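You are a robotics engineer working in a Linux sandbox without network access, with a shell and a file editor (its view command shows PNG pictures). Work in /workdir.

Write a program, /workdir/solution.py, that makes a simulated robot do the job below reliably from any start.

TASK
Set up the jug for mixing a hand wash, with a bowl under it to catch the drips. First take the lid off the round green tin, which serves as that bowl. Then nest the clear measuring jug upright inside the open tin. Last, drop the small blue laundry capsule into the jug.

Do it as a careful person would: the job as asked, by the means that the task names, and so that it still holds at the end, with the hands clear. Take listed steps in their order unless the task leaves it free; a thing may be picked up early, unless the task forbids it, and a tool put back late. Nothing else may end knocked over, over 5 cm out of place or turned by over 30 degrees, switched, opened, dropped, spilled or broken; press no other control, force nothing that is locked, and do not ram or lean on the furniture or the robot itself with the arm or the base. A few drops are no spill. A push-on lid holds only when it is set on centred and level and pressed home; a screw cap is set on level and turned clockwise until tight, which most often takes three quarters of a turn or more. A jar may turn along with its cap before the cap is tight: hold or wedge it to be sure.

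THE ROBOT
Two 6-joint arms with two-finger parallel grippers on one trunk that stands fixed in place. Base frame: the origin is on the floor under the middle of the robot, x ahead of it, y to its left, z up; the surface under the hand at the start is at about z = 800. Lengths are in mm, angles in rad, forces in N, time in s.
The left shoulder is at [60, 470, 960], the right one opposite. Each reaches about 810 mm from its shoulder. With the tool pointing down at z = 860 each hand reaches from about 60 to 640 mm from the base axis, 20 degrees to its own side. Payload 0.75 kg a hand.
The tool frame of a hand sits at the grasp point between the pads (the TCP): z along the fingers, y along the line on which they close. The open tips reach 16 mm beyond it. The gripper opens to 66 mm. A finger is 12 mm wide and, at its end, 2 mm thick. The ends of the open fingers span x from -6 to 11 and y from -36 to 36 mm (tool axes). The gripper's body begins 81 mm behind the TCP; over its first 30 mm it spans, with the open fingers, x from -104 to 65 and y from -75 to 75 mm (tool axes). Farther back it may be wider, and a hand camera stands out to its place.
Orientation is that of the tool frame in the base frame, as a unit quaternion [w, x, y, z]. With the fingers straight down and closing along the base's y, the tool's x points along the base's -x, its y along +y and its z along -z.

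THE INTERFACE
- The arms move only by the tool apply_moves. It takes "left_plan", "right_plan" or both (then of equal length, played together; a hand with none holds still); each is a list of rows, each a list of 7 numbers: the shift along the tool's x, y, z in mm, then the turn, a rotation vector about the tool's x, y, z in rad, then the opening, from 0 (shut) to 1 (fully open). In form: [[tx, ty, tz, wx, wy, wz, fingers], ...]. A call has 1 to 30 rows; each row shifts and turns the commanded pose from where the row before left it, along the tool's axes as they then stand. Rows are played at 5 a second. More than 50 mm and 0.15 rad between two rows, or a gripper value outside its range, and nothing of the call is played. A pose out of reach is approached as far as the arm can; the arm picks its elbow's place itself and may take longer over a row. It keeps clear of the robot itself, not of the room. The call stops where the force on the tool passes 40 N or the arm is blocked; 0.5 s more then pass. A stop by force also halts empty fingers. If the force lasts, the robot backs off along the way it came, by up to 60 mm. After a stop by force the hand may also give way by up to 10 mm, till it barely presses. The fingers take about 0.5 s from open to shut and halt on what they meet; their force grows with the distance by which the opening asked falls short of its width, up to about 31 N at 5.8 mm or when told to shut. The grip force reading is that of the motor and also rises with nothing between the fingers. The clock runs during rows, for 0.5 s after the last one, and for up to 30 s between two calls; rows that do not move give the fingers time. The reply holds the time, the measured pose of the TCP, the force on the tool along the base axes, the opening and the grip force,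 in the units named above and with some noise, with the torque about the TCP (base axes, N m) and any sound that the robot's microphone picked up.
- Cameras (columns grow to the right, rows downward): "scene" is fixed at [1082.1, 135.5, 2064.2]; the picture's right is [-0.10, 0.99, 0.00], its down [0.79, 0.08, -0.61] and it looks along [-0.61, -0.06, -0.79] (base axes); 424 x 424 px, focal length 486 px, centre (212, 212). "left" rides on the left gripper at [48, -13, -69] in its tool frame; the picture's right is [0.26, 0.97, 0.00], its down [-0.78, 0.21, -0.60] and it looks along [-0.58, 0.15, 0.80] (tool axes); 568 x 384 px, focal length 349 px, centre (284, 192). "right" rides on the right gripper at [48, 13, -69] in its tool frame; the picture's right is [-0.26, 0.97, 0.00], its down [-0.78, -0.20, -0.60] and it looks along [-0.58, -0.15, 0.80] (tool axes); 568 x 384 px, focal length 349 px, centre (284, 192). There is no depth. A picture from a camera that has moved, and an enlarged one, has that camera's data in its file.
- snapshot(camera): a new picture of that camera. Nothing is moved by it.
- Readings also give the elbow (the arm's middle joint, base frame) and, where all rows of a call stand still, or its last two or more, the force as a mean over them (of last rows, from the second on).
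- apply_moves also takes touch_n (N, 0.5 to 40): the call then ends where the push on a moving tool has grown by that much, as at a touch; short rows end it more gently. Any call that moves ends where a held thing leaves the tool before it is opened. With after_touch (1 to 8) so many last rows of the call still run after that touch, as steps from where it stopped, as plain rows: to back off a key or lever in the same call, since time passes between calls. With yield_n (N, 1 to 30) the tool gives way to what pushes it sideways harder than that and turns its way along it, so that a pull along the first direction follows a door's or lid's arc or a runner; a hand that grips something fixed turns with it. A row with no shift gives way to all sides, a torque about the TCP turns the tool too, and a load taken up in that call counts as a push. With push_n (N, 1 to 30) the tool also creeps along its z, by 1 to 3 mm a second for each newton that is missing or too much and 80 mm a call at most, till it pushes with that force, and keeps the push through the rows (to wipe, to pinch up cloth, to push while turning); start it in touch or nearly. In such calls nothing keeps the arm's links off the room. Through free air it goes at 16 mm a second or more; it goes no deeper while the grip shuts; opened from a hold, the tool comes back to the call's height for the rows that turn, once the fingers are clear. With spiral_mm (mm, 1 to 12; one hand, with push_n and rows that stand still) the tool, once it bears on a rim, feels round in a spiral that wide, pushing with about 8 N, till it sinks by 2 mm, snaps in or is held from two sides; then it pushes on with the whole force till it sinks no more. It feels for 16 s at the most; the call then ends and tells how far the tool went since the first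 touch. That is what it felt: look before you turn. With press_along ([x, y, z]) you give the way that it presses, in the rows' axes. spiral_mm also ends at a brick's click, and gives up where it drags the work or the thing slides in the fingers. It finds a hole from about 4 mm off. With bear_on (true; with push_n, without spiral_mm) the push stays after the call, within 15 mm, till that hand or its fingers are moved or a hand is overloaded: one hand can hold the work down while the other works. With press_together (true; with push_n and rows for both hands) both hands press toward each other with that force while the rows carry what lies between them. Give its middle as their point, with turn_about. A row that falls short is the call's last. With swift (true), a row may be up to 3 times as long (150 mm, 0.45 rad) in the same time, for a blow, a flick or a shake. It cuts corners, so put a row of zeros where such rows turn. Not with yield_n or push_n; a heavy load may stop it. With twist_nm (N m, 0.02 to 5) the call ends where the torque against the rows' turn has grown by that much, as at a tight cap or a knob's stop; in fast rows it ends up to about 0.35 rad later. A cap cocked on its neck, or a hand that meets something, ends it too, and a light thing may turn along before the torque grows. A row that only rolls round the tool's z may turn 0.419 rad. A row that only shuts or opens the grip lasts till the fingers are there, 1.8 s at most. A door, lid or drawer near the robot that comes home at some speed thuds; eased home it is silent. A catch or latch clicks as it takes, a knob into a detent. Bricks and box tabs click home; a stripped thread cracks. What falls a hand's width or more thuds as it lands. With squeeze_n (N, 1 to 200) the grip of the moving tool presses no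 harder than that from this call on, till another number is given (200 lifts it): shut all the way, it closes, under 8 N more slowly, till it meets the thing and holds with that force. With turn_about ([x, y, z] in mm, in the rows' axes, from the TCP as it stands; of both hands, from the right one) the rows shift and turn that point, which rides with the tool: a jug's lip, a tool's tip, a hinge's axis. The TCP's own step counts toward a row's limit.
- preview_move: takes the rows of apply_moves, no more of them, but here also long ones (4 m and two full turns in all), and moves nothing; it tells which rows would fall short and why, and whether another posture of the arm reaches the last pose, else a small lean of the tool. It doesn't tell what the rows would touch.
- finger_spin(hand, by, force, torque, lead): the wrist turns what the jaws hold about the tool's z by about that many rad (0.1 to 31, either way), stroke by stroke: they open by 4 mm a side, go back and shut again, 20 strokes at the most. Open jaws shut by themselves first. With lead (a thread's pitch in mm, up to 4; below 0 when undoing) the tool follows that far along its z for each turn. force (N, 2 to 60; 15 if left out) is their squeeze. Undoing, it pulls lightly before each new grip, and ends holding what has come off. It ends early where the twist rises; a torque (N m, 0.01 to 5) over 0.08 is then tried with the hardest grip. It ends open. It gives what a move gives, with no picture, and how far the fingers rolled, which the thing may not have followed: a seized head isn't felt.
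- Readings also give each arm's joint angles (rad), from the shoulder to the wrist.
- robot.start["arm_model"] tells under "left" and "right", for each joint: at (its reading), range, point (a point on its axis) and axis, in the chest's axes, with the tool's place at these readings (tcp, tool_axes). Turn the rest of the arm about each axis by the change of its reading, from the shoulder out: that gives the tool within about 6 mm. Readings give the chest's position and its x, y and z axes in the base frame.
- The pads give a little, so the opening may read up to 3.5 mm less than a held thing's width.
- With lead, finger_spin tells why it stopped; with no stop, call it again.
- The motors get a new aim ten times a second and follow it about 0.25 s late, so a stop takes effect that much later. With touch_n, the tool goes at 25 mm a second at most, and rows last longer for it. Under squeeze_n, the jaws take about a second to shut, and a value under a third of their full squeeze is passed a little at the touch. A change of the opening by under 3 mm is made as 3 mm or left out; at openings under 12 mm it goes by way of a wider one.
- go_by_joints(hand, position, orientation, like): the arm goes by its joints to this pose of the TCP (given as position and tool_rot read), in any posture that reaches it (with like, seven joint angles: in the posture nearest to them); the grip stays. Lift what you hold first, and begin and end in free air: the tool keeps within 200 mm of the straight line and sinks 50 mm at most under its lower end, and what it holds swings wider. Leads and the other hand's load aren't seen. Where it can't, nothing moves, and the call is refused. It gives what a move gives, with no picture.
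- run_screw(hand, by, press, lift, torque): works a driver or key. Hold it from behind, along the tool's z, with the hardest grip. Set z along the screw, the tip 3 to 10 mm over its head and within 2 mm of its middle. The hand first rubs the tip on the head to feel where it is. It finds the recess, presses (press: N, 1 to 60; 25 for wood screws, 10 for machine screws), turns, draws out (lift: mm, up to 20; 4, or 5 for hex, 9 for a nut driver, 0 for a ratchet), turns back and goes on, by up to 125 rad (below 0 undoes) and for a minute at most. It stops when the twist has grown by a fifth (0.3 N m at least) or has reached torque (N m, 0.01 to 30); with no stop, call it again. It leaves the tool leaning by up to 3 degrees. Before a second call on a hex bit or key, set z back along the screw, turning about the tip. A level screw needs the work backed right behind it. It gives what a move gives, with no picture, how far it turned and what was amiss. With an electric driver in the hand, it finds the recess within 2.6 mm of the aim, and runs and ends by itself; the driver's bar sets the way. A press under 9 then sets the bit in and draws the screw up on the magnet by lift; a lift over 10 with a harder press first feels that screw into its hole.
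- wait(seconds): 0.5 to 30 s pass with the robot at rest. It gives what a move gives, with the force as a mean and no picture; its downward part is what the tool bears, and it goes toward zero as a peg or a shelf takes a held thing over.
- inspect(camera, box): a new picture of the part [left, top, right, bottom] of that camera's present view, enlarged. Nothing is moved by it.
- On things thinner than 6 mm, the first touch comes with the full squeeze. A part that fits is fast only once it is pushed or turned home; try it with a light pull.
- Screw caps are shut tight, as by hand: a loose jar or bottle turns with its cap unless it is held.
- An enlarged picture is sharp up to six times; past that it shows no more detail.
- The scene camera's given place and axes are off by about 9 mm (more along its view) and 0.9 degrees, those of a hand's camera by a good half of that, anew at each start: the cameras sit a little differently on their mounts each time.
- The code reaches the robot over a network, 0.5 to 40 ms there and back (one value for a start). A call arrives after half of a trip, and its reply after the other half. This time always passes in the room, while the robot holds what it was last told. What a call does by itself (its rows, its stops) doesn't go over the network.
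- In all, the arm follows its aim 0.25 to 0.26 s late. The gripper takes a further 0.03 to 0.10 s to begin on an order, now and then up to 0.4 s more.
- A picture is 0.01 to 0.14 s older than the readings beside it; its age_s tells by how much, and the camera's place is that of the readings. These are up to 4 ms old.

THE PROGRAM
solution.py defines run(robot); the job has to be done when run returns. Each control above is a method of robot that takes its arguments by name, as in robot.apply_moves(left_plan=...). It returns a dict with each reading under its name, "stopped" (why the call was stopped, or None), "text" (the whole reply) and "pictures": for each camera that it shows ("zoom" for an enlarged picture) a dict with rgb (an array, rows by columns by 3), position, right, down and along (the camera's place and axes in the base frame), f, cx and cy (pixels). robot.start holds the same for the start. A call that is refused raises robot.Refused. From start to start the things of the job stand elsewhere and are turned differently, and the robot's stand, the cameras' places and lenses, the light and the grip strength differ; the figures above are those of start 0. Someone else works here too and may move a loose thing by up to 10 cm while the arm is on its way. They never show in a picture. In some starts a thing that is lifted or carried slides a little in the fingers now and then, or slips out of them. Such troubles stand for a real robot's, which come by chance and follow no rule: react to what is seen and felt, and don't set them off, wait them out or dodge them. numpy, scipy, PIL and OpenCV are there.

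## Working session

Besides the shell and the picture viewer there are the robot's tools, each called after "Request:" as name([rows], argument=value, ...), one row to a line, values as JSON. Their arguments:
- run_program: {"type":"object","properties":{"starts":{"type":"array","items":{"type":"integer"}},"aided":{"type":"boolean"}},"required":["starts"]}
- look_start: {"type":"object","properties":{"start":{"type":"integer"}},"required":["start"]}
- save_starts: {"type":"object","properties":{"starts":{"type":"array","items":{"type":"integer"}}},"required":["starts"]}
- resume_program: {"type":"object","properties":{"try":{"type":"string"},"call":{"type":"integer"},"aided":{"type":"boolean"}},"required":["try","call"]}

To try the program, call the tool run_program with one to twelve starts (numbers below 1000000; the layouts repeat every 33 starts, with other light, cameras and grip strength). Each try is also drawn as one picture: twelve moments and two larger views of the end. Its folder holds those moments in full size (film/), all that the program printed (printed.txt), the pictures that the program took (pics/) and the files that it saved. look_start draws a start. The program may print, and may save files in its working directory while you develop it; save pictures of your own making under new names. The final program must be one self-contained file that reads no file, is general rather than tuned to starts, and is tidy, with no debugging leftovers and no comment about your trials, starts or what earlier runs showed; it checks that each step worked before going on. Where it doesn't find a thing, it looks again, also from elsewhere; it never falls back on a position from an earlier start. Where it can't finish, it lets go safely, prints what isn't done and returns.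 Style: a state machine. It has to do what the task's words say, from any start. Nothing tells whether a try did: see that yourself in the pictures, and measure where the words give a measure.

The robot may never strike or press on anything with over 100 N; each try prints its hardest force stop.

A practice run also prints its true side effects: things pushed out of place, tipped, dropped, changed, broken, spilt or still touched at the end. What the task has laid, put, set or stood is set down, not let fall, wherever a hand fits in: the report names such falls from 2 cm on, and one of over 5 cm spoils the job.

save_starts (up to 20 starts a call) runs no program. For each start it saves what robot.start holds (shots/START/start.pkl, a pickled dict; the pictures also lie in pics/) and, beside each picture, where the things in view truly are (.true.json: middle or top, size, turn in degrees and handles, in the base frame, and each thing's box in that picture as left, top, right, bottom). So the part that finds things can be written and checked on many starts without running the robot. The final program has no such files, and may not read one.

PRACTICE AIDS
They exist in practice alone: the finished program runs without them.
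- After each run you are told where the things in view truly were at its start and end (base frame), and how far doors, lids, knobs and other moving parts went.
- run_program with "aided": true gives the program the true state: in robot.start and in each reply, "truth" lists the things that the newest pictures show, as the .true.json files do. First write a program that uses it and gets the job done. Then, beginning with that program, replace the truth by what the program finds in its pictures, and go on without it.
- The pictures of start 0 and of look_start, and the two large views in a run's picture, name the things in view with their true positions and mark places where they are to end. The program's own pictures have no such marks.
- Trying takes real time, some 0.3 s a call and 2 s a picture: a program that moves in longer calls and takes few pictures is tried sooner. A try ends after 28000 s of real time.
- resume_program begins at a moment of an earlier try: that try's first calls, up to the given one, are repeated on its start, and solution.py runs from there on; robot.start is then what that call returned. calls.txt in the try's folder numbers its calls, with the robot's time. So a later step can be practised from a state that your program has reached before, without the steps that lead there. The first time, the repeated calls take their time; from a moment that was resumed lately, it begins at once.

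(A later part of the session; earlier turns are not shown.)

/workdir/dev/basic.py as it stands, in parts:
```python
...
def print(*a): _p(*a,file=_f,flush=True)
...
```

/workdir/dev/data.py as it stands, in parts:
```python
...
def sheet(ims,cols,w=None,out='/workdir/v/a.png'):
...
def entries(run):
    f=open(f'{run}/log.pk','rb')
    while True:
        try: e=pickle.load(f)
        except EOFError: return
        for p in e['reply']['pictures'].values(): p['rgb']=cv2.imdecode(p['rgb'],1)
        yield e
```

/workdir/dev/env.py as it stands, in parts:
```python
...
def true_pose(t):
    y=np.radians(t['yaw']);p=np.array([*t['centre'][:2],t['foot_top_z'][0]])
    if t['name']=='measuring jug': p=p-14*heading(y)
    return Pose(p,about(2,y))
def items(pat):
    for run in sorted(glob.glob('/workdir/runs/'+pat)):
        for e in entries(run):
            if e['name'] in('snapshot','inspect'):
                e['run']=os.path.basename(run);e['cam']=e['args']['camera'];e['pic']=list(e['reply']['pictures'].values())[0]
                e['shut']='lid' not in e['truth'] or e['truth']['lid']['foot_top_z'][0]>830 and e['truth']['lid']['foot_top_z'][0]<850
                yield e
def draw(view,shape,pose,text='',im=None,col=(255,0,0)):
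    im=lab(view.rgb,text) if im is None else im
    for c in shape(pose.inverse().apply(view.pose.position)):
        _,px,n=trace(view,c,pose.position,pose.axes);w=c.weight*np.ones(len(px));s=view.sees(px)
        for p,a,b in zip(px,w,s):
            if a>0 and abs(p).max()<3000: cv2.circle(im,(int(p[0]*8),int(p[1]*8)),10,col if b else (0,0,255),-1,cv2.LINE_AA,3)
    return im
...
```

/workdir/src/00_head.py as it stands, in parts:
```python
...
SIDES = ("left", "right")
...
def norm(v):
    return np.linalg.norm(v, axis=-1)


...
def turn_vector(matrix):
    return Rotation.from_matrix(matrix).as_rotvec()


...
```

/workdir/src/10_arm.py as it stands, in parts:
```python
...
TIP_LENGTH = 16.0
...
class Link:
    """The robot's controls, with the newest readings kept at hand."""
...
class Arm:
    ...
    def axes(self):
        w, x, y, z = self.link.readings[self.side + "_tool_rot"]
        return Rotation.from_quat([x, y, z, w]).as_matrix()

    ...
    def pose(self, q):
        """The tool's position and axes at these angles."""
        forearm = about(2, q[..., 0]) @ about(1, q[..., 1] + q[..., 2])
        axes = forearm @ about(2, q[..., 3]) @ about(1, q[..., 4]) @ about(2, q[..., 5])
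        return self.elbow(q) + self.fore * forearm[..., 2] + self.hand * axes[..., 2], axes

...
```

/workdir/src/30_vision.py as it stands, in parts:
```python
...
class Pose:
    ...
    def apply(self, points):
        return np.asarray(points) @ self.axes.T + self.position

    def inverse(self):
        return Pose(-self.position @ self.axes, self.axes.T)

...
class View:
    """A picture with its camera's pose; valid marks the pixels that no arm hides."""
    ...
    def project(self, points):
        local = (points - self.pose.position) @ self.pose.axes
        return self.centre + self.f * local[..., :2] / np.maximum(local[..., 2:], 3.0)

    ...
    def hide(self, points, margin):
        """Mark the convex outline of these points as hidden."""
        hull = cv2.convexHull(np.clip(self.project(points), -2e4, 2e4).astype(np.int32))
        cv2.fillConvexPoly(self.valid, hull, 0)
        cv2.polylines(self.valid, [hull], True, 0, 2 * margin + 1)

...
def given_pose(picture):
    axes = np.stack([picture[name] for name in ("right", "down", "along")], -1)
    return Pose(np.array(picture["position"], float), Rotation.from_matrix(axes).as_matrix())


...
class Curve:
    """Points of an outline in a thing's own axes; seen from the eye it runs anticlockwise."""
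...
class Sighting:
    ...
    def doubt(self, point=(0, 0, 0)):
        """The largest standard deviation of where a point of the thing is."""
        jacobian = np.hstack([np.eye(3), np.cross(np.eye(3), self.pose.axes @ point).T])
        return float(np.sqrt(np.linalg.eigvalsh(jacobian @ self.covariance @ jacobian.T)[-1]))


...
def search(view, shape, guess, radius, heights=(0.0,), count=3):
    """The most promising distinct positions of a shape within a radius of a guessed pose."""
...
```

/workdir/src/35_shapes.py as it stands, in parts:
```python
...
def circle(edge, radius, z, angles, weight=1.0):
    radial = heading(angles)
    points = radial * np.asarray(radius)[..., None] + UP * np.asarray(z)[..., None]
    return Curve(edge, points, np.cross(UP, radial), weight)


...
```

View /workdir/v/a.png

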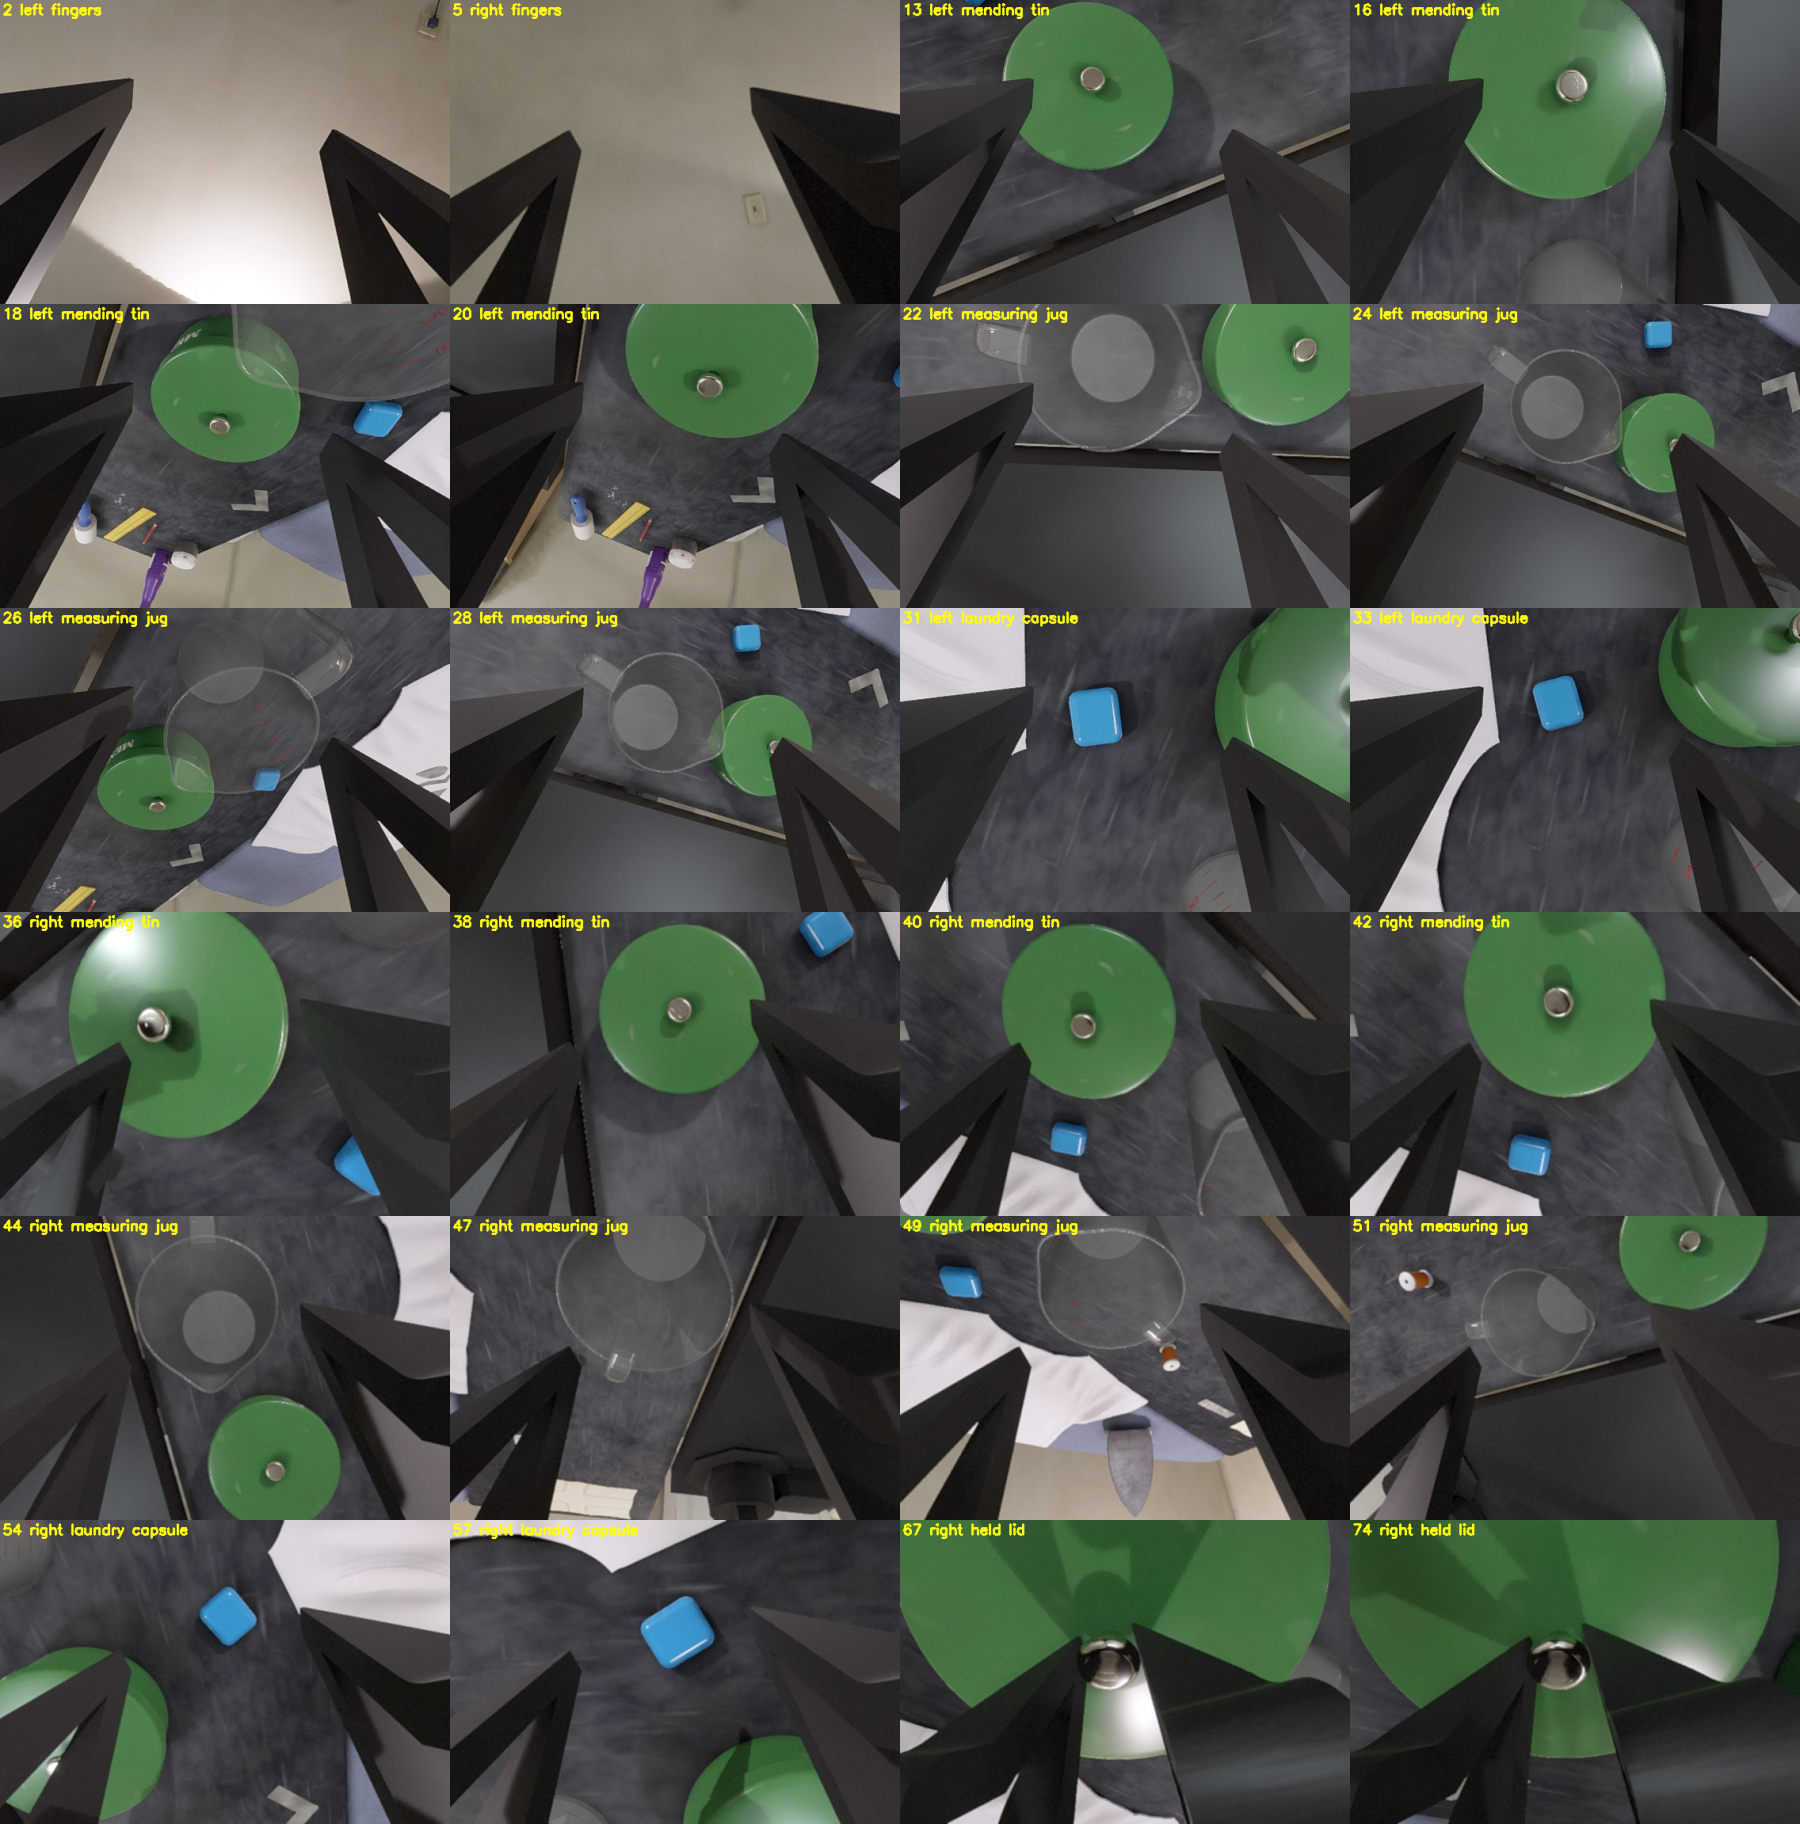

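```bash
cd /workdir && cat >> src/35_shapes.py <<'E'


def fingers_shape(gap, camera):
    """The outline of the fingers, in tool axes that are shifted to the hand's camera."""
    back = np.linspace(3, 42, 14)[:, None]
    outer, inner = np.array([0.196, 0.469, -1.0]), np.array([-0.372, 0.105, -1.0])
    tip = np.array([0, gap / 2 + 0.17, TIP_LENGTH])
    lines = [((7.77, 0.88, 0) + back[:12] * outer, -outer), ((-2.25, 0, 0) + back * inner, inner),
             (np.linspace((-0.75, 0, 0), (6.25, 0, 0), 5), np.array([-1.0, 0, 0]))]
    curves = [Curve(DARK_INSIDE, (tip + points) * (1, sign, 1) - camera, sign * tangent * (1, sign, 1))
              for sign in (1, -1) for points, tangent in lines]
    return lambda eye: curves
E
cat > src/40_hand.py <<'E'


# ---------------------------------------------------------------- hands

# Corners of a finger in tool axes; y counts from its pad.
FINGER_CORNERS = np.array(
    [(x, y, z) for xs, ys, z in (((-2.3, 7.8), (0, 1), 16), ((-21, 22), (24,), -36),
                                 ((-26, 29), (4, 28), -52), ((-24, 29), (5, 28), -63))
     for x in xs for y in ys], float)


class Hand(Arm):
    """An arm with its camera."""

    def __init__(self, link, side):
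        super().__init__(link, side)
        self.mount = self.tool.inverse() @ given_pose(link.robot.start["pictures"][side])

    @property
    def tool(self):
        return Pose(self.position, self.axes)

    def calibrate(self, picture):
        """Find where the camera sits from the outline of the fingers. Tells whether it was clear."""
        given = self.tool.inverse() @ given_pose(picture)
        fingers = fit(View(picture, given), fingers_shape(self.gap, given.position), Pose(given.position),
                      [4.0] * 3 + [0.006] * 3, spreads=(30, 30, 20, 12, 8, 4, 2, 2))
        if fingers.support > 0.75:
            self.mount = Pose(given.position) @ fingers.pose.inverse() @ given
        return fingers.support > 0.75

    def view(self, picture):
        tool = self.tool
        view = View(picture, tool @ self.mount)
        for sign in (1, -1):
            view.hide(tool.apply((FINGER_CORNERS + (0, self.gap / 2, 0)) * (1, sign, 1)), 4)
        return view
E
cat >> dev/env.py <<'E'
class _R: pass
def hands_of(start):
    r=_R();r.start=start;link=Link(r);return link,{s:Hand(link,s) for s in SIDES}
def hviews(pat):
    """entries with calibrated hand views"""
    for run in sorted(glob.glob('/workdir/runs/'+pat)):
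        link,H=hands_of(next(entries(run))['reply'])
        for e in items(os.path.basename(run)):
            link.readings=e['state']
            if e['cam']=='scene': e['view']=View(e['pic'])
            else:
                h=e['hand']=H[e['cam']]
                if e['tag']=='fingers': assert h.calibrate(e['pic'])
                e['view']=h.view(e['pic'])
            e['H']=H
            yield e
def shade(im,view):
    im=im.copy();c,_=cv2.findContours(1-view.valid,cv2.RETR_LIST,cv2.CHAIN_APPROX_NONE);cv2.drawContours(im,c,-1,(0,120,255),1);return im
E
cat > dev/x.py <<'E'
from env import *
ims=[]
SH={'mending tin':shut_tin_shape,'measuring jug':round_jug_shape,'laundry capsule':capsule_shape,'lid':lid_shape}
for e in hviews('009_start15'):
    if e['cam']=='scene': continue
    v=e['view'];n=e['tag']
    if n in SH:
        sh=SH[n] if n!='mending tin' or e['shut'] else open_tin_shape
        P=true_pose(e['truth'][n]);t=time.time()
        C=search(v,sh,P,40,(-10,0,10))
        F=[fit(v,sh,c,[20,20,10,.06,.06,.06]) for c in C];f=max(F,key=lambda f:f.support)
        print(e['n'],n,f.pose.position-P.position,np.degrees(turn_vector(f.pose.axes@P.axes.T)),round(f.support,2),round(f.seen,2),round(f.doubt(),1),round(time.time()-t,2))
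        ims.append(shade(draw(v,sh,f.pose,f"{e['n']} {f.support:.2f}"),v))
    elif n=='fingers': ims.append(shade(v.rgb,v))
sheet(ims[:2]+ims[2::2][:10]+ims[-7:-4],3,568)
E
python3 dev/x.py
```

```text
13 mending tin [13.8 17.  -2. ] [ 2.7 -0.5  0. ] 0.95 0.9 0.6 0.5
16 mending tin [  0.7  14.9 -10.3] [ 3.   0.4 -0. ] 0.91 0.73 0.3 0.57
18 mending tin [  7.4  17.6 -12.4] [ 3.5 -0.3  0. ] 0.9 1.0 0.5 0.46
20 mending tin [ 6.4 17.  -9.5] [ 3.8 -0.1 -0. ] 0.93 0.71 0.5 0.5
22 measuring jug [ 9.3 19.3 14.8] [3.5 2.  0. ] 0.69 0.75 0.8 0.47
24 measuring jug [ 8.8 21.6 -0.5] [ 2.5  0.1 -0. ] 0.7 1.0 0.6 0.44
26 measuring jug [15.2 19.8 -2.6] [ 2.7 -1.4  0. ] 0.6 1.0 0.6 0.47
28 measuring jug [12.1 20.7  0. ] [ 2.4 -0.2 -0. ] 0.68 1.0 0.6 0.44
31 laundry capsule [ 0.8 11.3  1.1] [-0.4  1.1 -0.6] 0.92 1.0 0.9 0.39
33 laundry capsule [-3.9 12.  -1. ] [-0.7 -2.1 -1.7] 0.93 1.0 1.1 0.31
36 mending tin [ -4.2 -11.3   7.7] [-2.8  2.   0. ] 0.89 0.78 0.3 0.55
38 mending tin [-14.8  -7.6  -1.3] [-1.3  4.2 -0. ] 0.91 0.93 0.5 0.47
40 mending tin [  2.4 -16.4   3.8] [-1.4  0.2  0. ] 0.91 0.94 0.5 0.47
42 mending tin [  3.1 -12.4   3.8] [-2.1 -0.3  0. ] 0.93 0.76 0.4 0.5
44 measuring jug [-14.3  -7.7  -2. ] [ 0.1  3.6 -0. ] 0.66 1.0 0.5 0.44
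47 measuring jug [  1.9 -10.1  -0.1] [-0.3  0.9  0. ] 0.73 0.8 0.4 0.46
49 measuring jug [  2.  -13.2  -2.7] [ 0.1  1.6 -0. ] 0.76 0.83 0.5 0.45
51 measuring jug [ 2.  -1.1 -0.9] [ 1.6  1.8 -0. ] 0.59 1.0 0.8 0.41
54 laundry capsule [-7.1 -5.7 11.7] [-1.2 -2.1 -3.7] 0.91 1.0 1.1 0.28
57 laundry capsule [ 0.8 -5.1  8.8] [ 0.9 -0.5 -4.2] 0.91 1.0 0.7 0.36
83 mending tin [  1.   15.3 -11.1] [2.6 1.1 0. ] 0.99 0.82 0.8 0.78
85 mending tin [11.  20.5 -7.9] [ 3.6 -0.8  0. ] 0.96 1.0 0.5 0.68
88 mending tin [11.9 17.7 -4.5] [ 3.2 -0.1  0. ] 0.99 0.88 0.8 0.7
92 mending tin [-2.7 -5.4  0.6] [-0.9  1.9  0. ] 0.97 0.66 0.6 0.87
94 mending tin [ -2.7 -13.4  -1.9] [0.5 1.7 0. ] 0.97 0.74 0.5 0.79
97 mending tin [ 6.9 -4.8  1.5] [ 3.3 -1.5  0. ] 0.98 0.95 1.3 0.72
99 lid [-3.3 -2.7 -1.6] [-0.2  2.2 -0. ] 0.81 0.64 0.4 0.59
```

View /workdir/v/a.png

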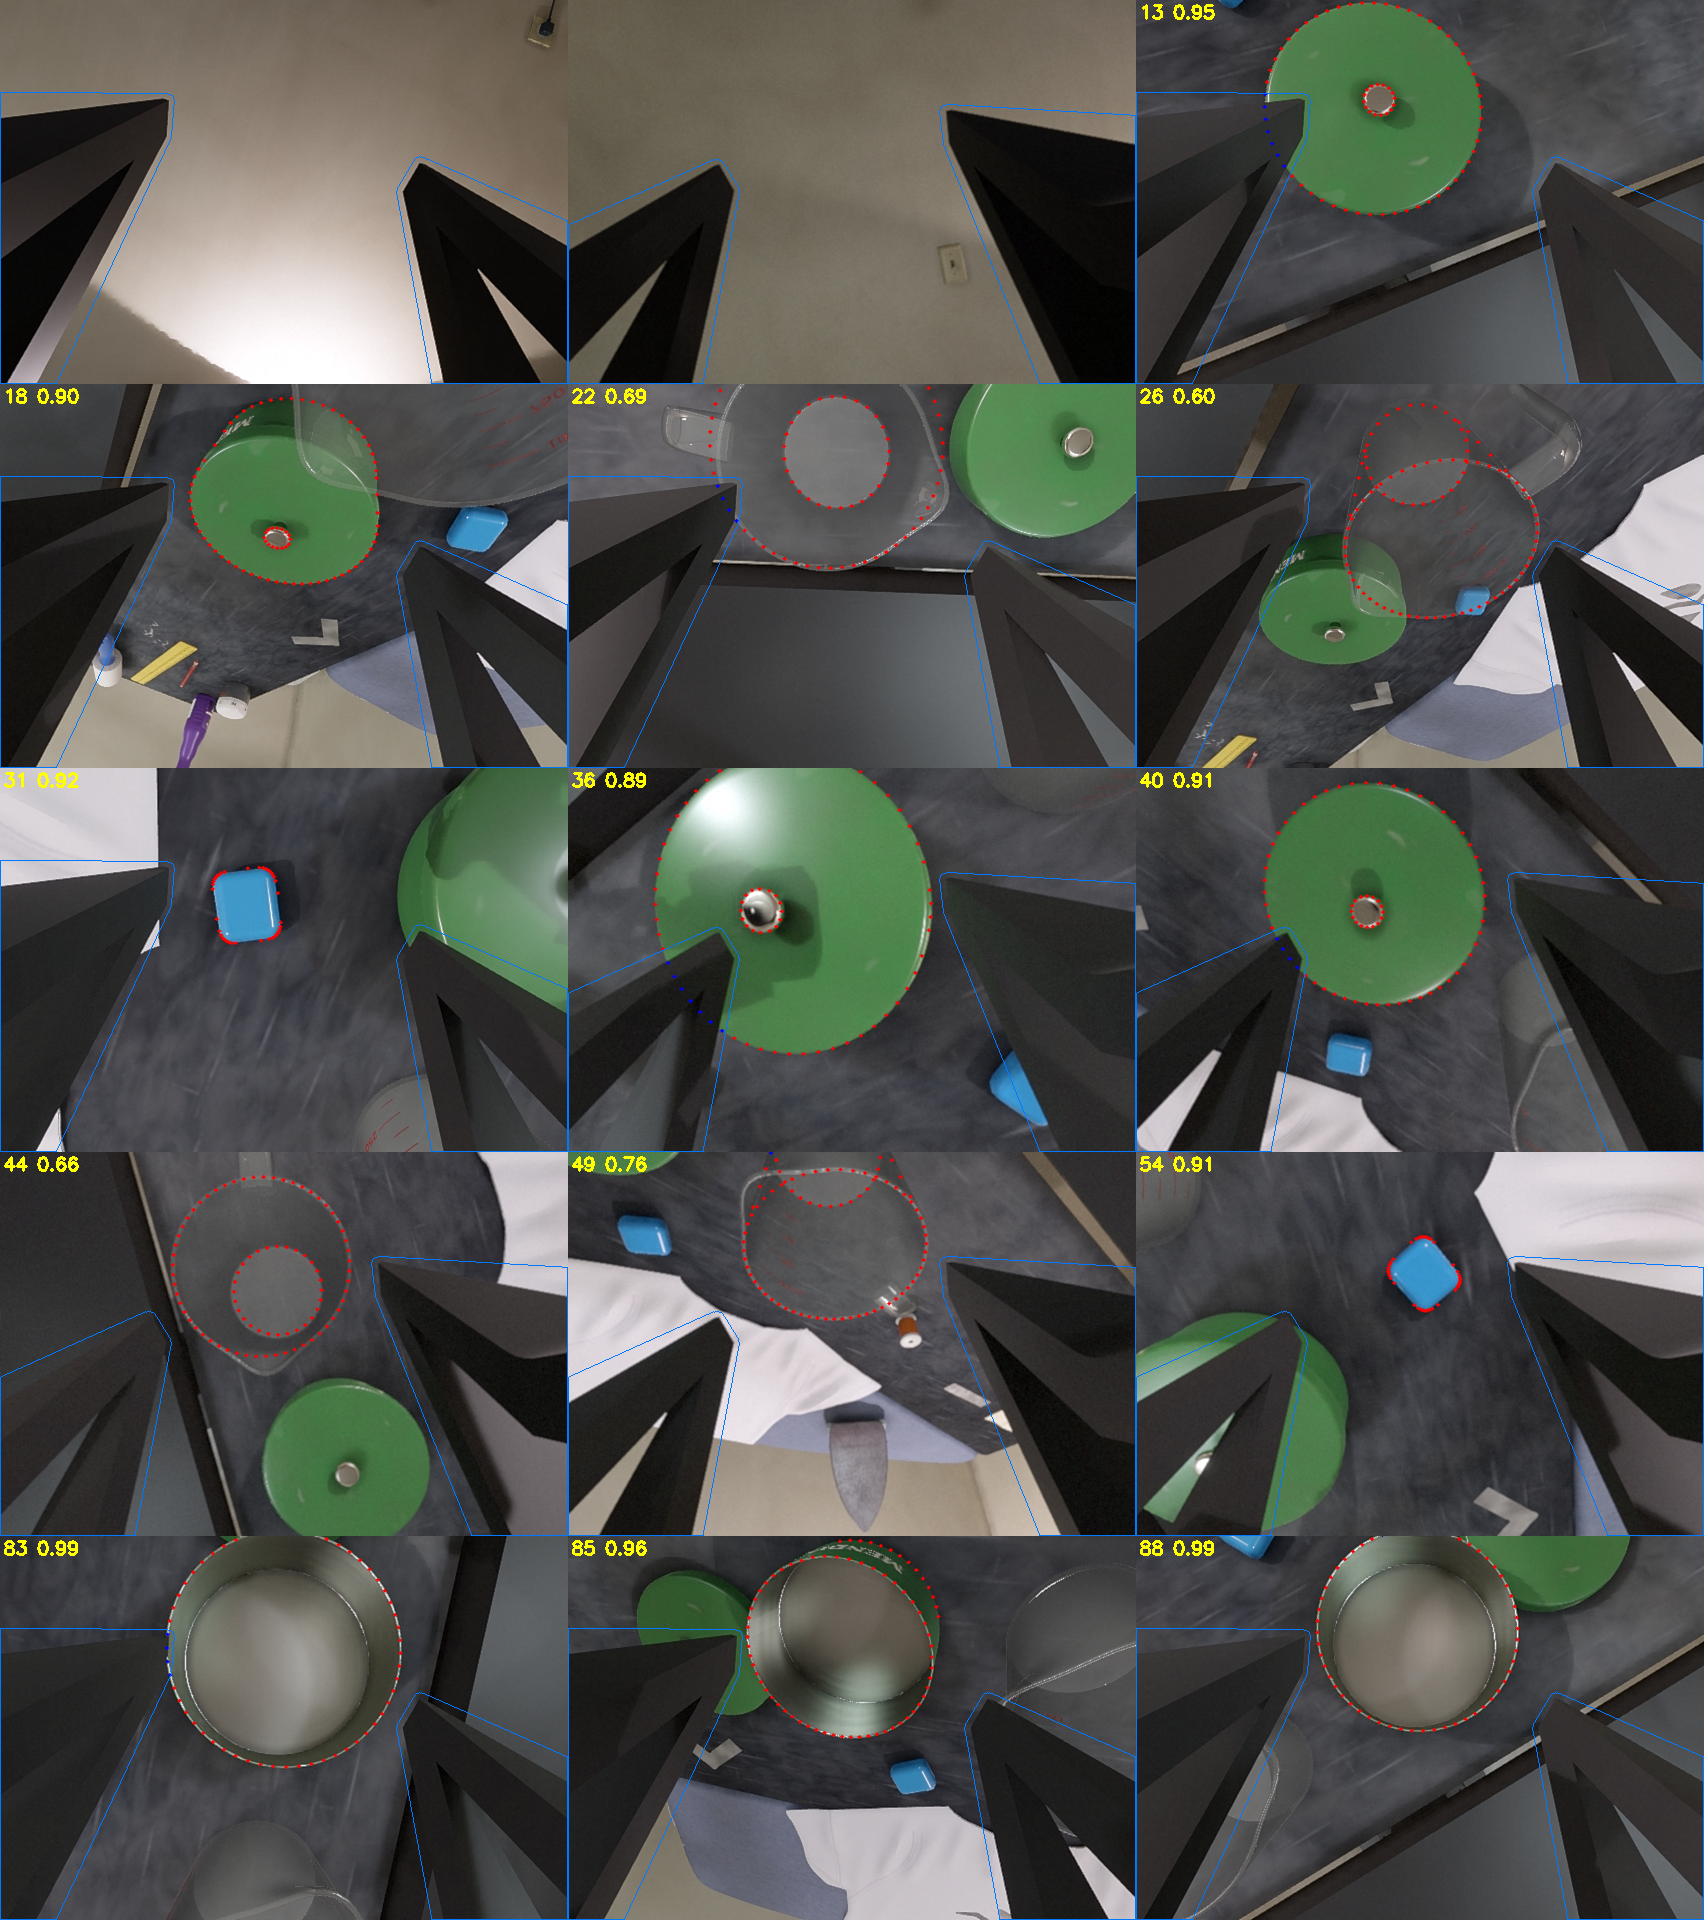

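```bash
cd /workdir && cat > dev/x.py <<'E'
from env import *
D=[]
for e in hviews('009_*'):
    if e['cam']=='scene' or e['tag']!='measuring jug': continue
    v=e['view'];P=true_pose(e['truth'][e['tag']])
    C=search(v,round_jug_shape,P,40,(-10,0,10))
    F=[fit(v,round_jug_shape,c,[20,20,6,.06,.06,.06],prior=P,spreads=(10,8,6,6,4,4,2.5,2.5,1.5,1.5)) for c in C];f=max(F,key=lambda f:f.support);v.maps={}
    eye=f.pose.inverse().apply(v.pose.position)
    print(e['run'],e['n'],f.pose.position-P.position,np.degrees(turn_vector(f.pose.axes@P.axes.T)),round(f.support,2),round(f.seen,2),eye)
    D.append((e['run'],e['n'],e['pic'],(v.pose.position,v.pose.axes),v.valid,(f.pose.position,f.pose.axes),f.support,eye))
pickle.dump(D,open('/tmp/jug.pk','wb'))
E
python3 dev/x.py; cat > dev/y.py <<'E'
from env import *
D=pickle.load(open('/tmp/jug.pk','rb'))
def rect(d,pts):
    v=View(d[2],Pose(*d[3]));px=v.project(Pose(*d[5]).apply(pts)).astype(np.float32)
    return cv2.remap(v.rgb,px,None,cv2.INTER_CUBIC)
def grid(im,x0,y0,k):
    im=np.clip((im.astype(float)-25)*2.2,0,255).astype(np.uint8)
    for x in range(-100,161,20):
        u=int((x-x0)*k);cv2.putText(im,str(x),(u,10),0,0.35,(255,255,0));w=int((y0-x)*k);cv2.putText(im,str(x),(0,w),0,0.35,(255,255,0))
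    for x in range(-100,161,10):
        for y in range(-100,161,10): cv2.circle(im,(int((x-x0)*k),int((y0-y)*k)),1,(255,0,0),-1)
    return im
k=3;X,Y=np.meshgrid(np.arange(-90,110,1/k),np.arange(80,-80,-1/k))
top=sorted([d for d in D if d[6]>0.6],key=lambda d:norm(d[7][:2])/(d[7][2]-100))[:6]
ims=[grid(rect(d,np.dstack([X,Y,X*0+144])),-90,80,k) for d in top]
side=sorted([d for d in D if d[6]>0.6],key=lambda d:-abs(d[7][1])/norm(d[7]-[70,0,100]))[:6]
ims+=[grid(rect(d,np.dstack([X,X*0+10*np.sign(d[7][1]),Y+80])),-90,160,k) for d in side]
sheet(ims,3)
E
python3 dev/y.py
```

```text
009_start15 22 [10.8 21.3  0.5] [ 3.3 -1.5  0. ] 0.6 0.79 [ -8.5 -26.  345.4]
009_start15 24 [ 8.7 21.  -0.6] [ 2.3  0.2 -0. ] 0.7 1.0 [ 38.9  32.3 437. ]
009_start15 26 [15.1 19.7 -2.6] [ 2.7 -1.4  0. ] 0.6 1.0 [ 56.5 122.9 312.5]
009_start15 28 [12.1 20.3 -0.2] [ 2.2 -0.1 -0. ] 0.68 1.0 [ 46.8  50.1 418.1]
009_start15 44 [-14.2  -7.9  -1.9] [0.1 3.6 0. ] 0.66 1.0 [-44.  -25.8 375.9]
009_start15 47 [  1.9 -10.1  -0.2] [-0.3  0.9  0. ] 0.73 0.8 [-100.8  -11.3  312.1]
009_start15 49 [  2.  -13.2  -2.7] [ 0.1  1.6 -0. ] 0.76 0.83 [-109.4  100.7  328.8]
009_start15 51 [ 2.  -1.1 -0.9] [ 1.6  1.7 -0. ] 0.59 1.0 [-134.5  -48.2  417.7]
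009_start2 12 [  0.6 -19.2   2.4] [-2.6 -0.9  0. ] 0.72 0.85 [-95.6 140.5 341.4]
009_start2 14 [ -0.8 -20.4   0.4] [-2.4 -1.3  0. ] 0.68 1.0 [-104.2  117.8  366.3]
009_start2 16 [ -0.2 -15.2   0.1] [-2.3 -0.6 -0. ] 0.7 0.78 [ 30.7 105.7 259.5]
009_start2 18 [ -2.  -13.1  -1.5] [-1.3  0.1 -0. ] 0.67 0.81 [-44.   14.7 313.4]
009_start2 34 [-4.8  0.9 10.3] [ 1.8  0.7 -0. ] 0.73 0.68 [-30.4  33.8 255.7]
009_start2 36 [-0.8  0.5  1.1] [ 0.4 -1.   0. ] 0.54 0.8 [ 29.1 -24.6 291.8]
009_start2 39 [-0.7  3.7  0.9] [ 1.5 -0.  -0. ] 0.68 0.94 [-22.1   1.5 345.4]
009_start2 41 [-0.2  5.4  0.5] [1.2 0.  0. ] 0.74 0.63 [-35.2 -94.6 269. ]
009_start22 22 [-16.6 -17.5  -3.2] [-2.1  1.2  0. ] 0.7 1.0 [ 21.3  14.6 450.2]
009_start22 24 [ -4.5 -23.8   1.9] [-4.5  0.2 -0. ] 0.6 0.9 [ 89.   24.7 332.2]
009_start22 26 [ -6.4 -20.   -0.4] [-3.5  0.3  0. ] 0.66 0.92 [ 67.4   9.8 304.8]
009_start22 28 [ -8.3 -27.    7.2] [-3.4 -0.6  0. ] 0.58 0.87 [ 61.3  52.6 427.2]
009_start29 12 [9.5 1.4 6.4] [ 4.8 -2.  -0. ] 0.68 0.63 [-12.3  34.  284.7]
009_start29 15 [12.6 -0.7  2.8] [ 1.2 -3.   0. ] 0.68 0.83 [ 28.6 -38.4 343.4]
009_start29 18 [20.7  0.8  5.8] [ 0.4 -3.4  0. ] 0.66 0.84 [182.1 -14.4 360.1]
009_start29 20 [12.6  0.1 11.7] [-1.9 -2.9  0. ] 0.69 0.74 [-12.1 -10.4 280. ]
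009_start29 31 [7.3 1.8 0.2] [ 0.9 -0.9 -0. ] 0.71 0.76 [ 39.2  31.9 313.3]
009_start29 33 [ 8.  -9.8 -1.3] [-0.5 -0.1  0. ] 0.67 0.85 [142.8  73.6 281.5]
009_start29 35 [-6.  -4.2  9.6] [-2.5  2.5  0. ] 0.67 0.76 [-14.1  34.8 289.2]
009_start29 38 [-0.1  0.2 -1.7] [-0.4  0.8 -0. ] 0.63 1.0 [-17.1  62.8 355.9]
009_start31 22 [-6.8  5.8  7. ] [2.7 2.3 0. ] 0.66 0.7 [ -7.2  45.  274.8]
009_start31 25 [ 7.  -2.6  1.8] [-0.9 -2.3 -0. ] 0.62 0.83 [-23.3 -11.1 329.8]
009_start31 27 [ 3.6 -1.  12.7] [-1.5 -1.4 -0. ] 0.71 0.65 [  7.4 -39.1 271.9]
009_start31 29 [ 9.2 15.8  2.3] [ 1.4 -2.   0. ] 0.48 0.9 [-166.5  -57.   380.8]
009_start31 41 [-9.9 11.2 17.7] [ 2.3  3.  -0. ] 0.79 0.61 [ -4.4 -38.7 262.6]
009_start31 45 [-13.4  12.5   4.1] [3.2 3.3 0. ] 0.68 0.8 [ 16.6 -53.2 276.6]
009_start31 48 [-7.3 11.2 22. ] [ 2.5  2.5 -0. ] 0.74 0.67 [ 11.5 -45.1 276.9]
009_start31 51 [-12.1  15.6   3.5] [3.8 2.  0. ] 0.59 0.79 [  7.9 -65.8 297.7]
009_start4 22 [ -5.  -25.5   6.1] [-4.7  0.4 -0. ] 0.66 0.9 [123.5 -48.3 342.7]
009_start4 25 [ -0.6 -18.8   5.6] [-2.9 -0.8  0. ] 0.67 1.0 [ -4.1 -33.4 428. ]
009_start4 27 [ -0.8 -10.3   3.9] [-1.6 -0.5  0. ] 0.65 0.71 [-17.9 -42.5 266.2]
009_start4 30 [ -7.2 -18.2   3.9] [-2.2 -0.1 -0. ] 0.66 0.95 [ 26.7 -61.  406.5]
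009_start4 47 [ 6.6 -9.6 -5. ] [-0.6 -0.5  0. ] 0.74 0.92 [-83.6  44.2 401.6]
009_start4 49 [ 6.3 -9.7 -5.3] [-0.2  0.1 -0. ] 0.72 1.0 [-102.4   46.3  430.8]
```

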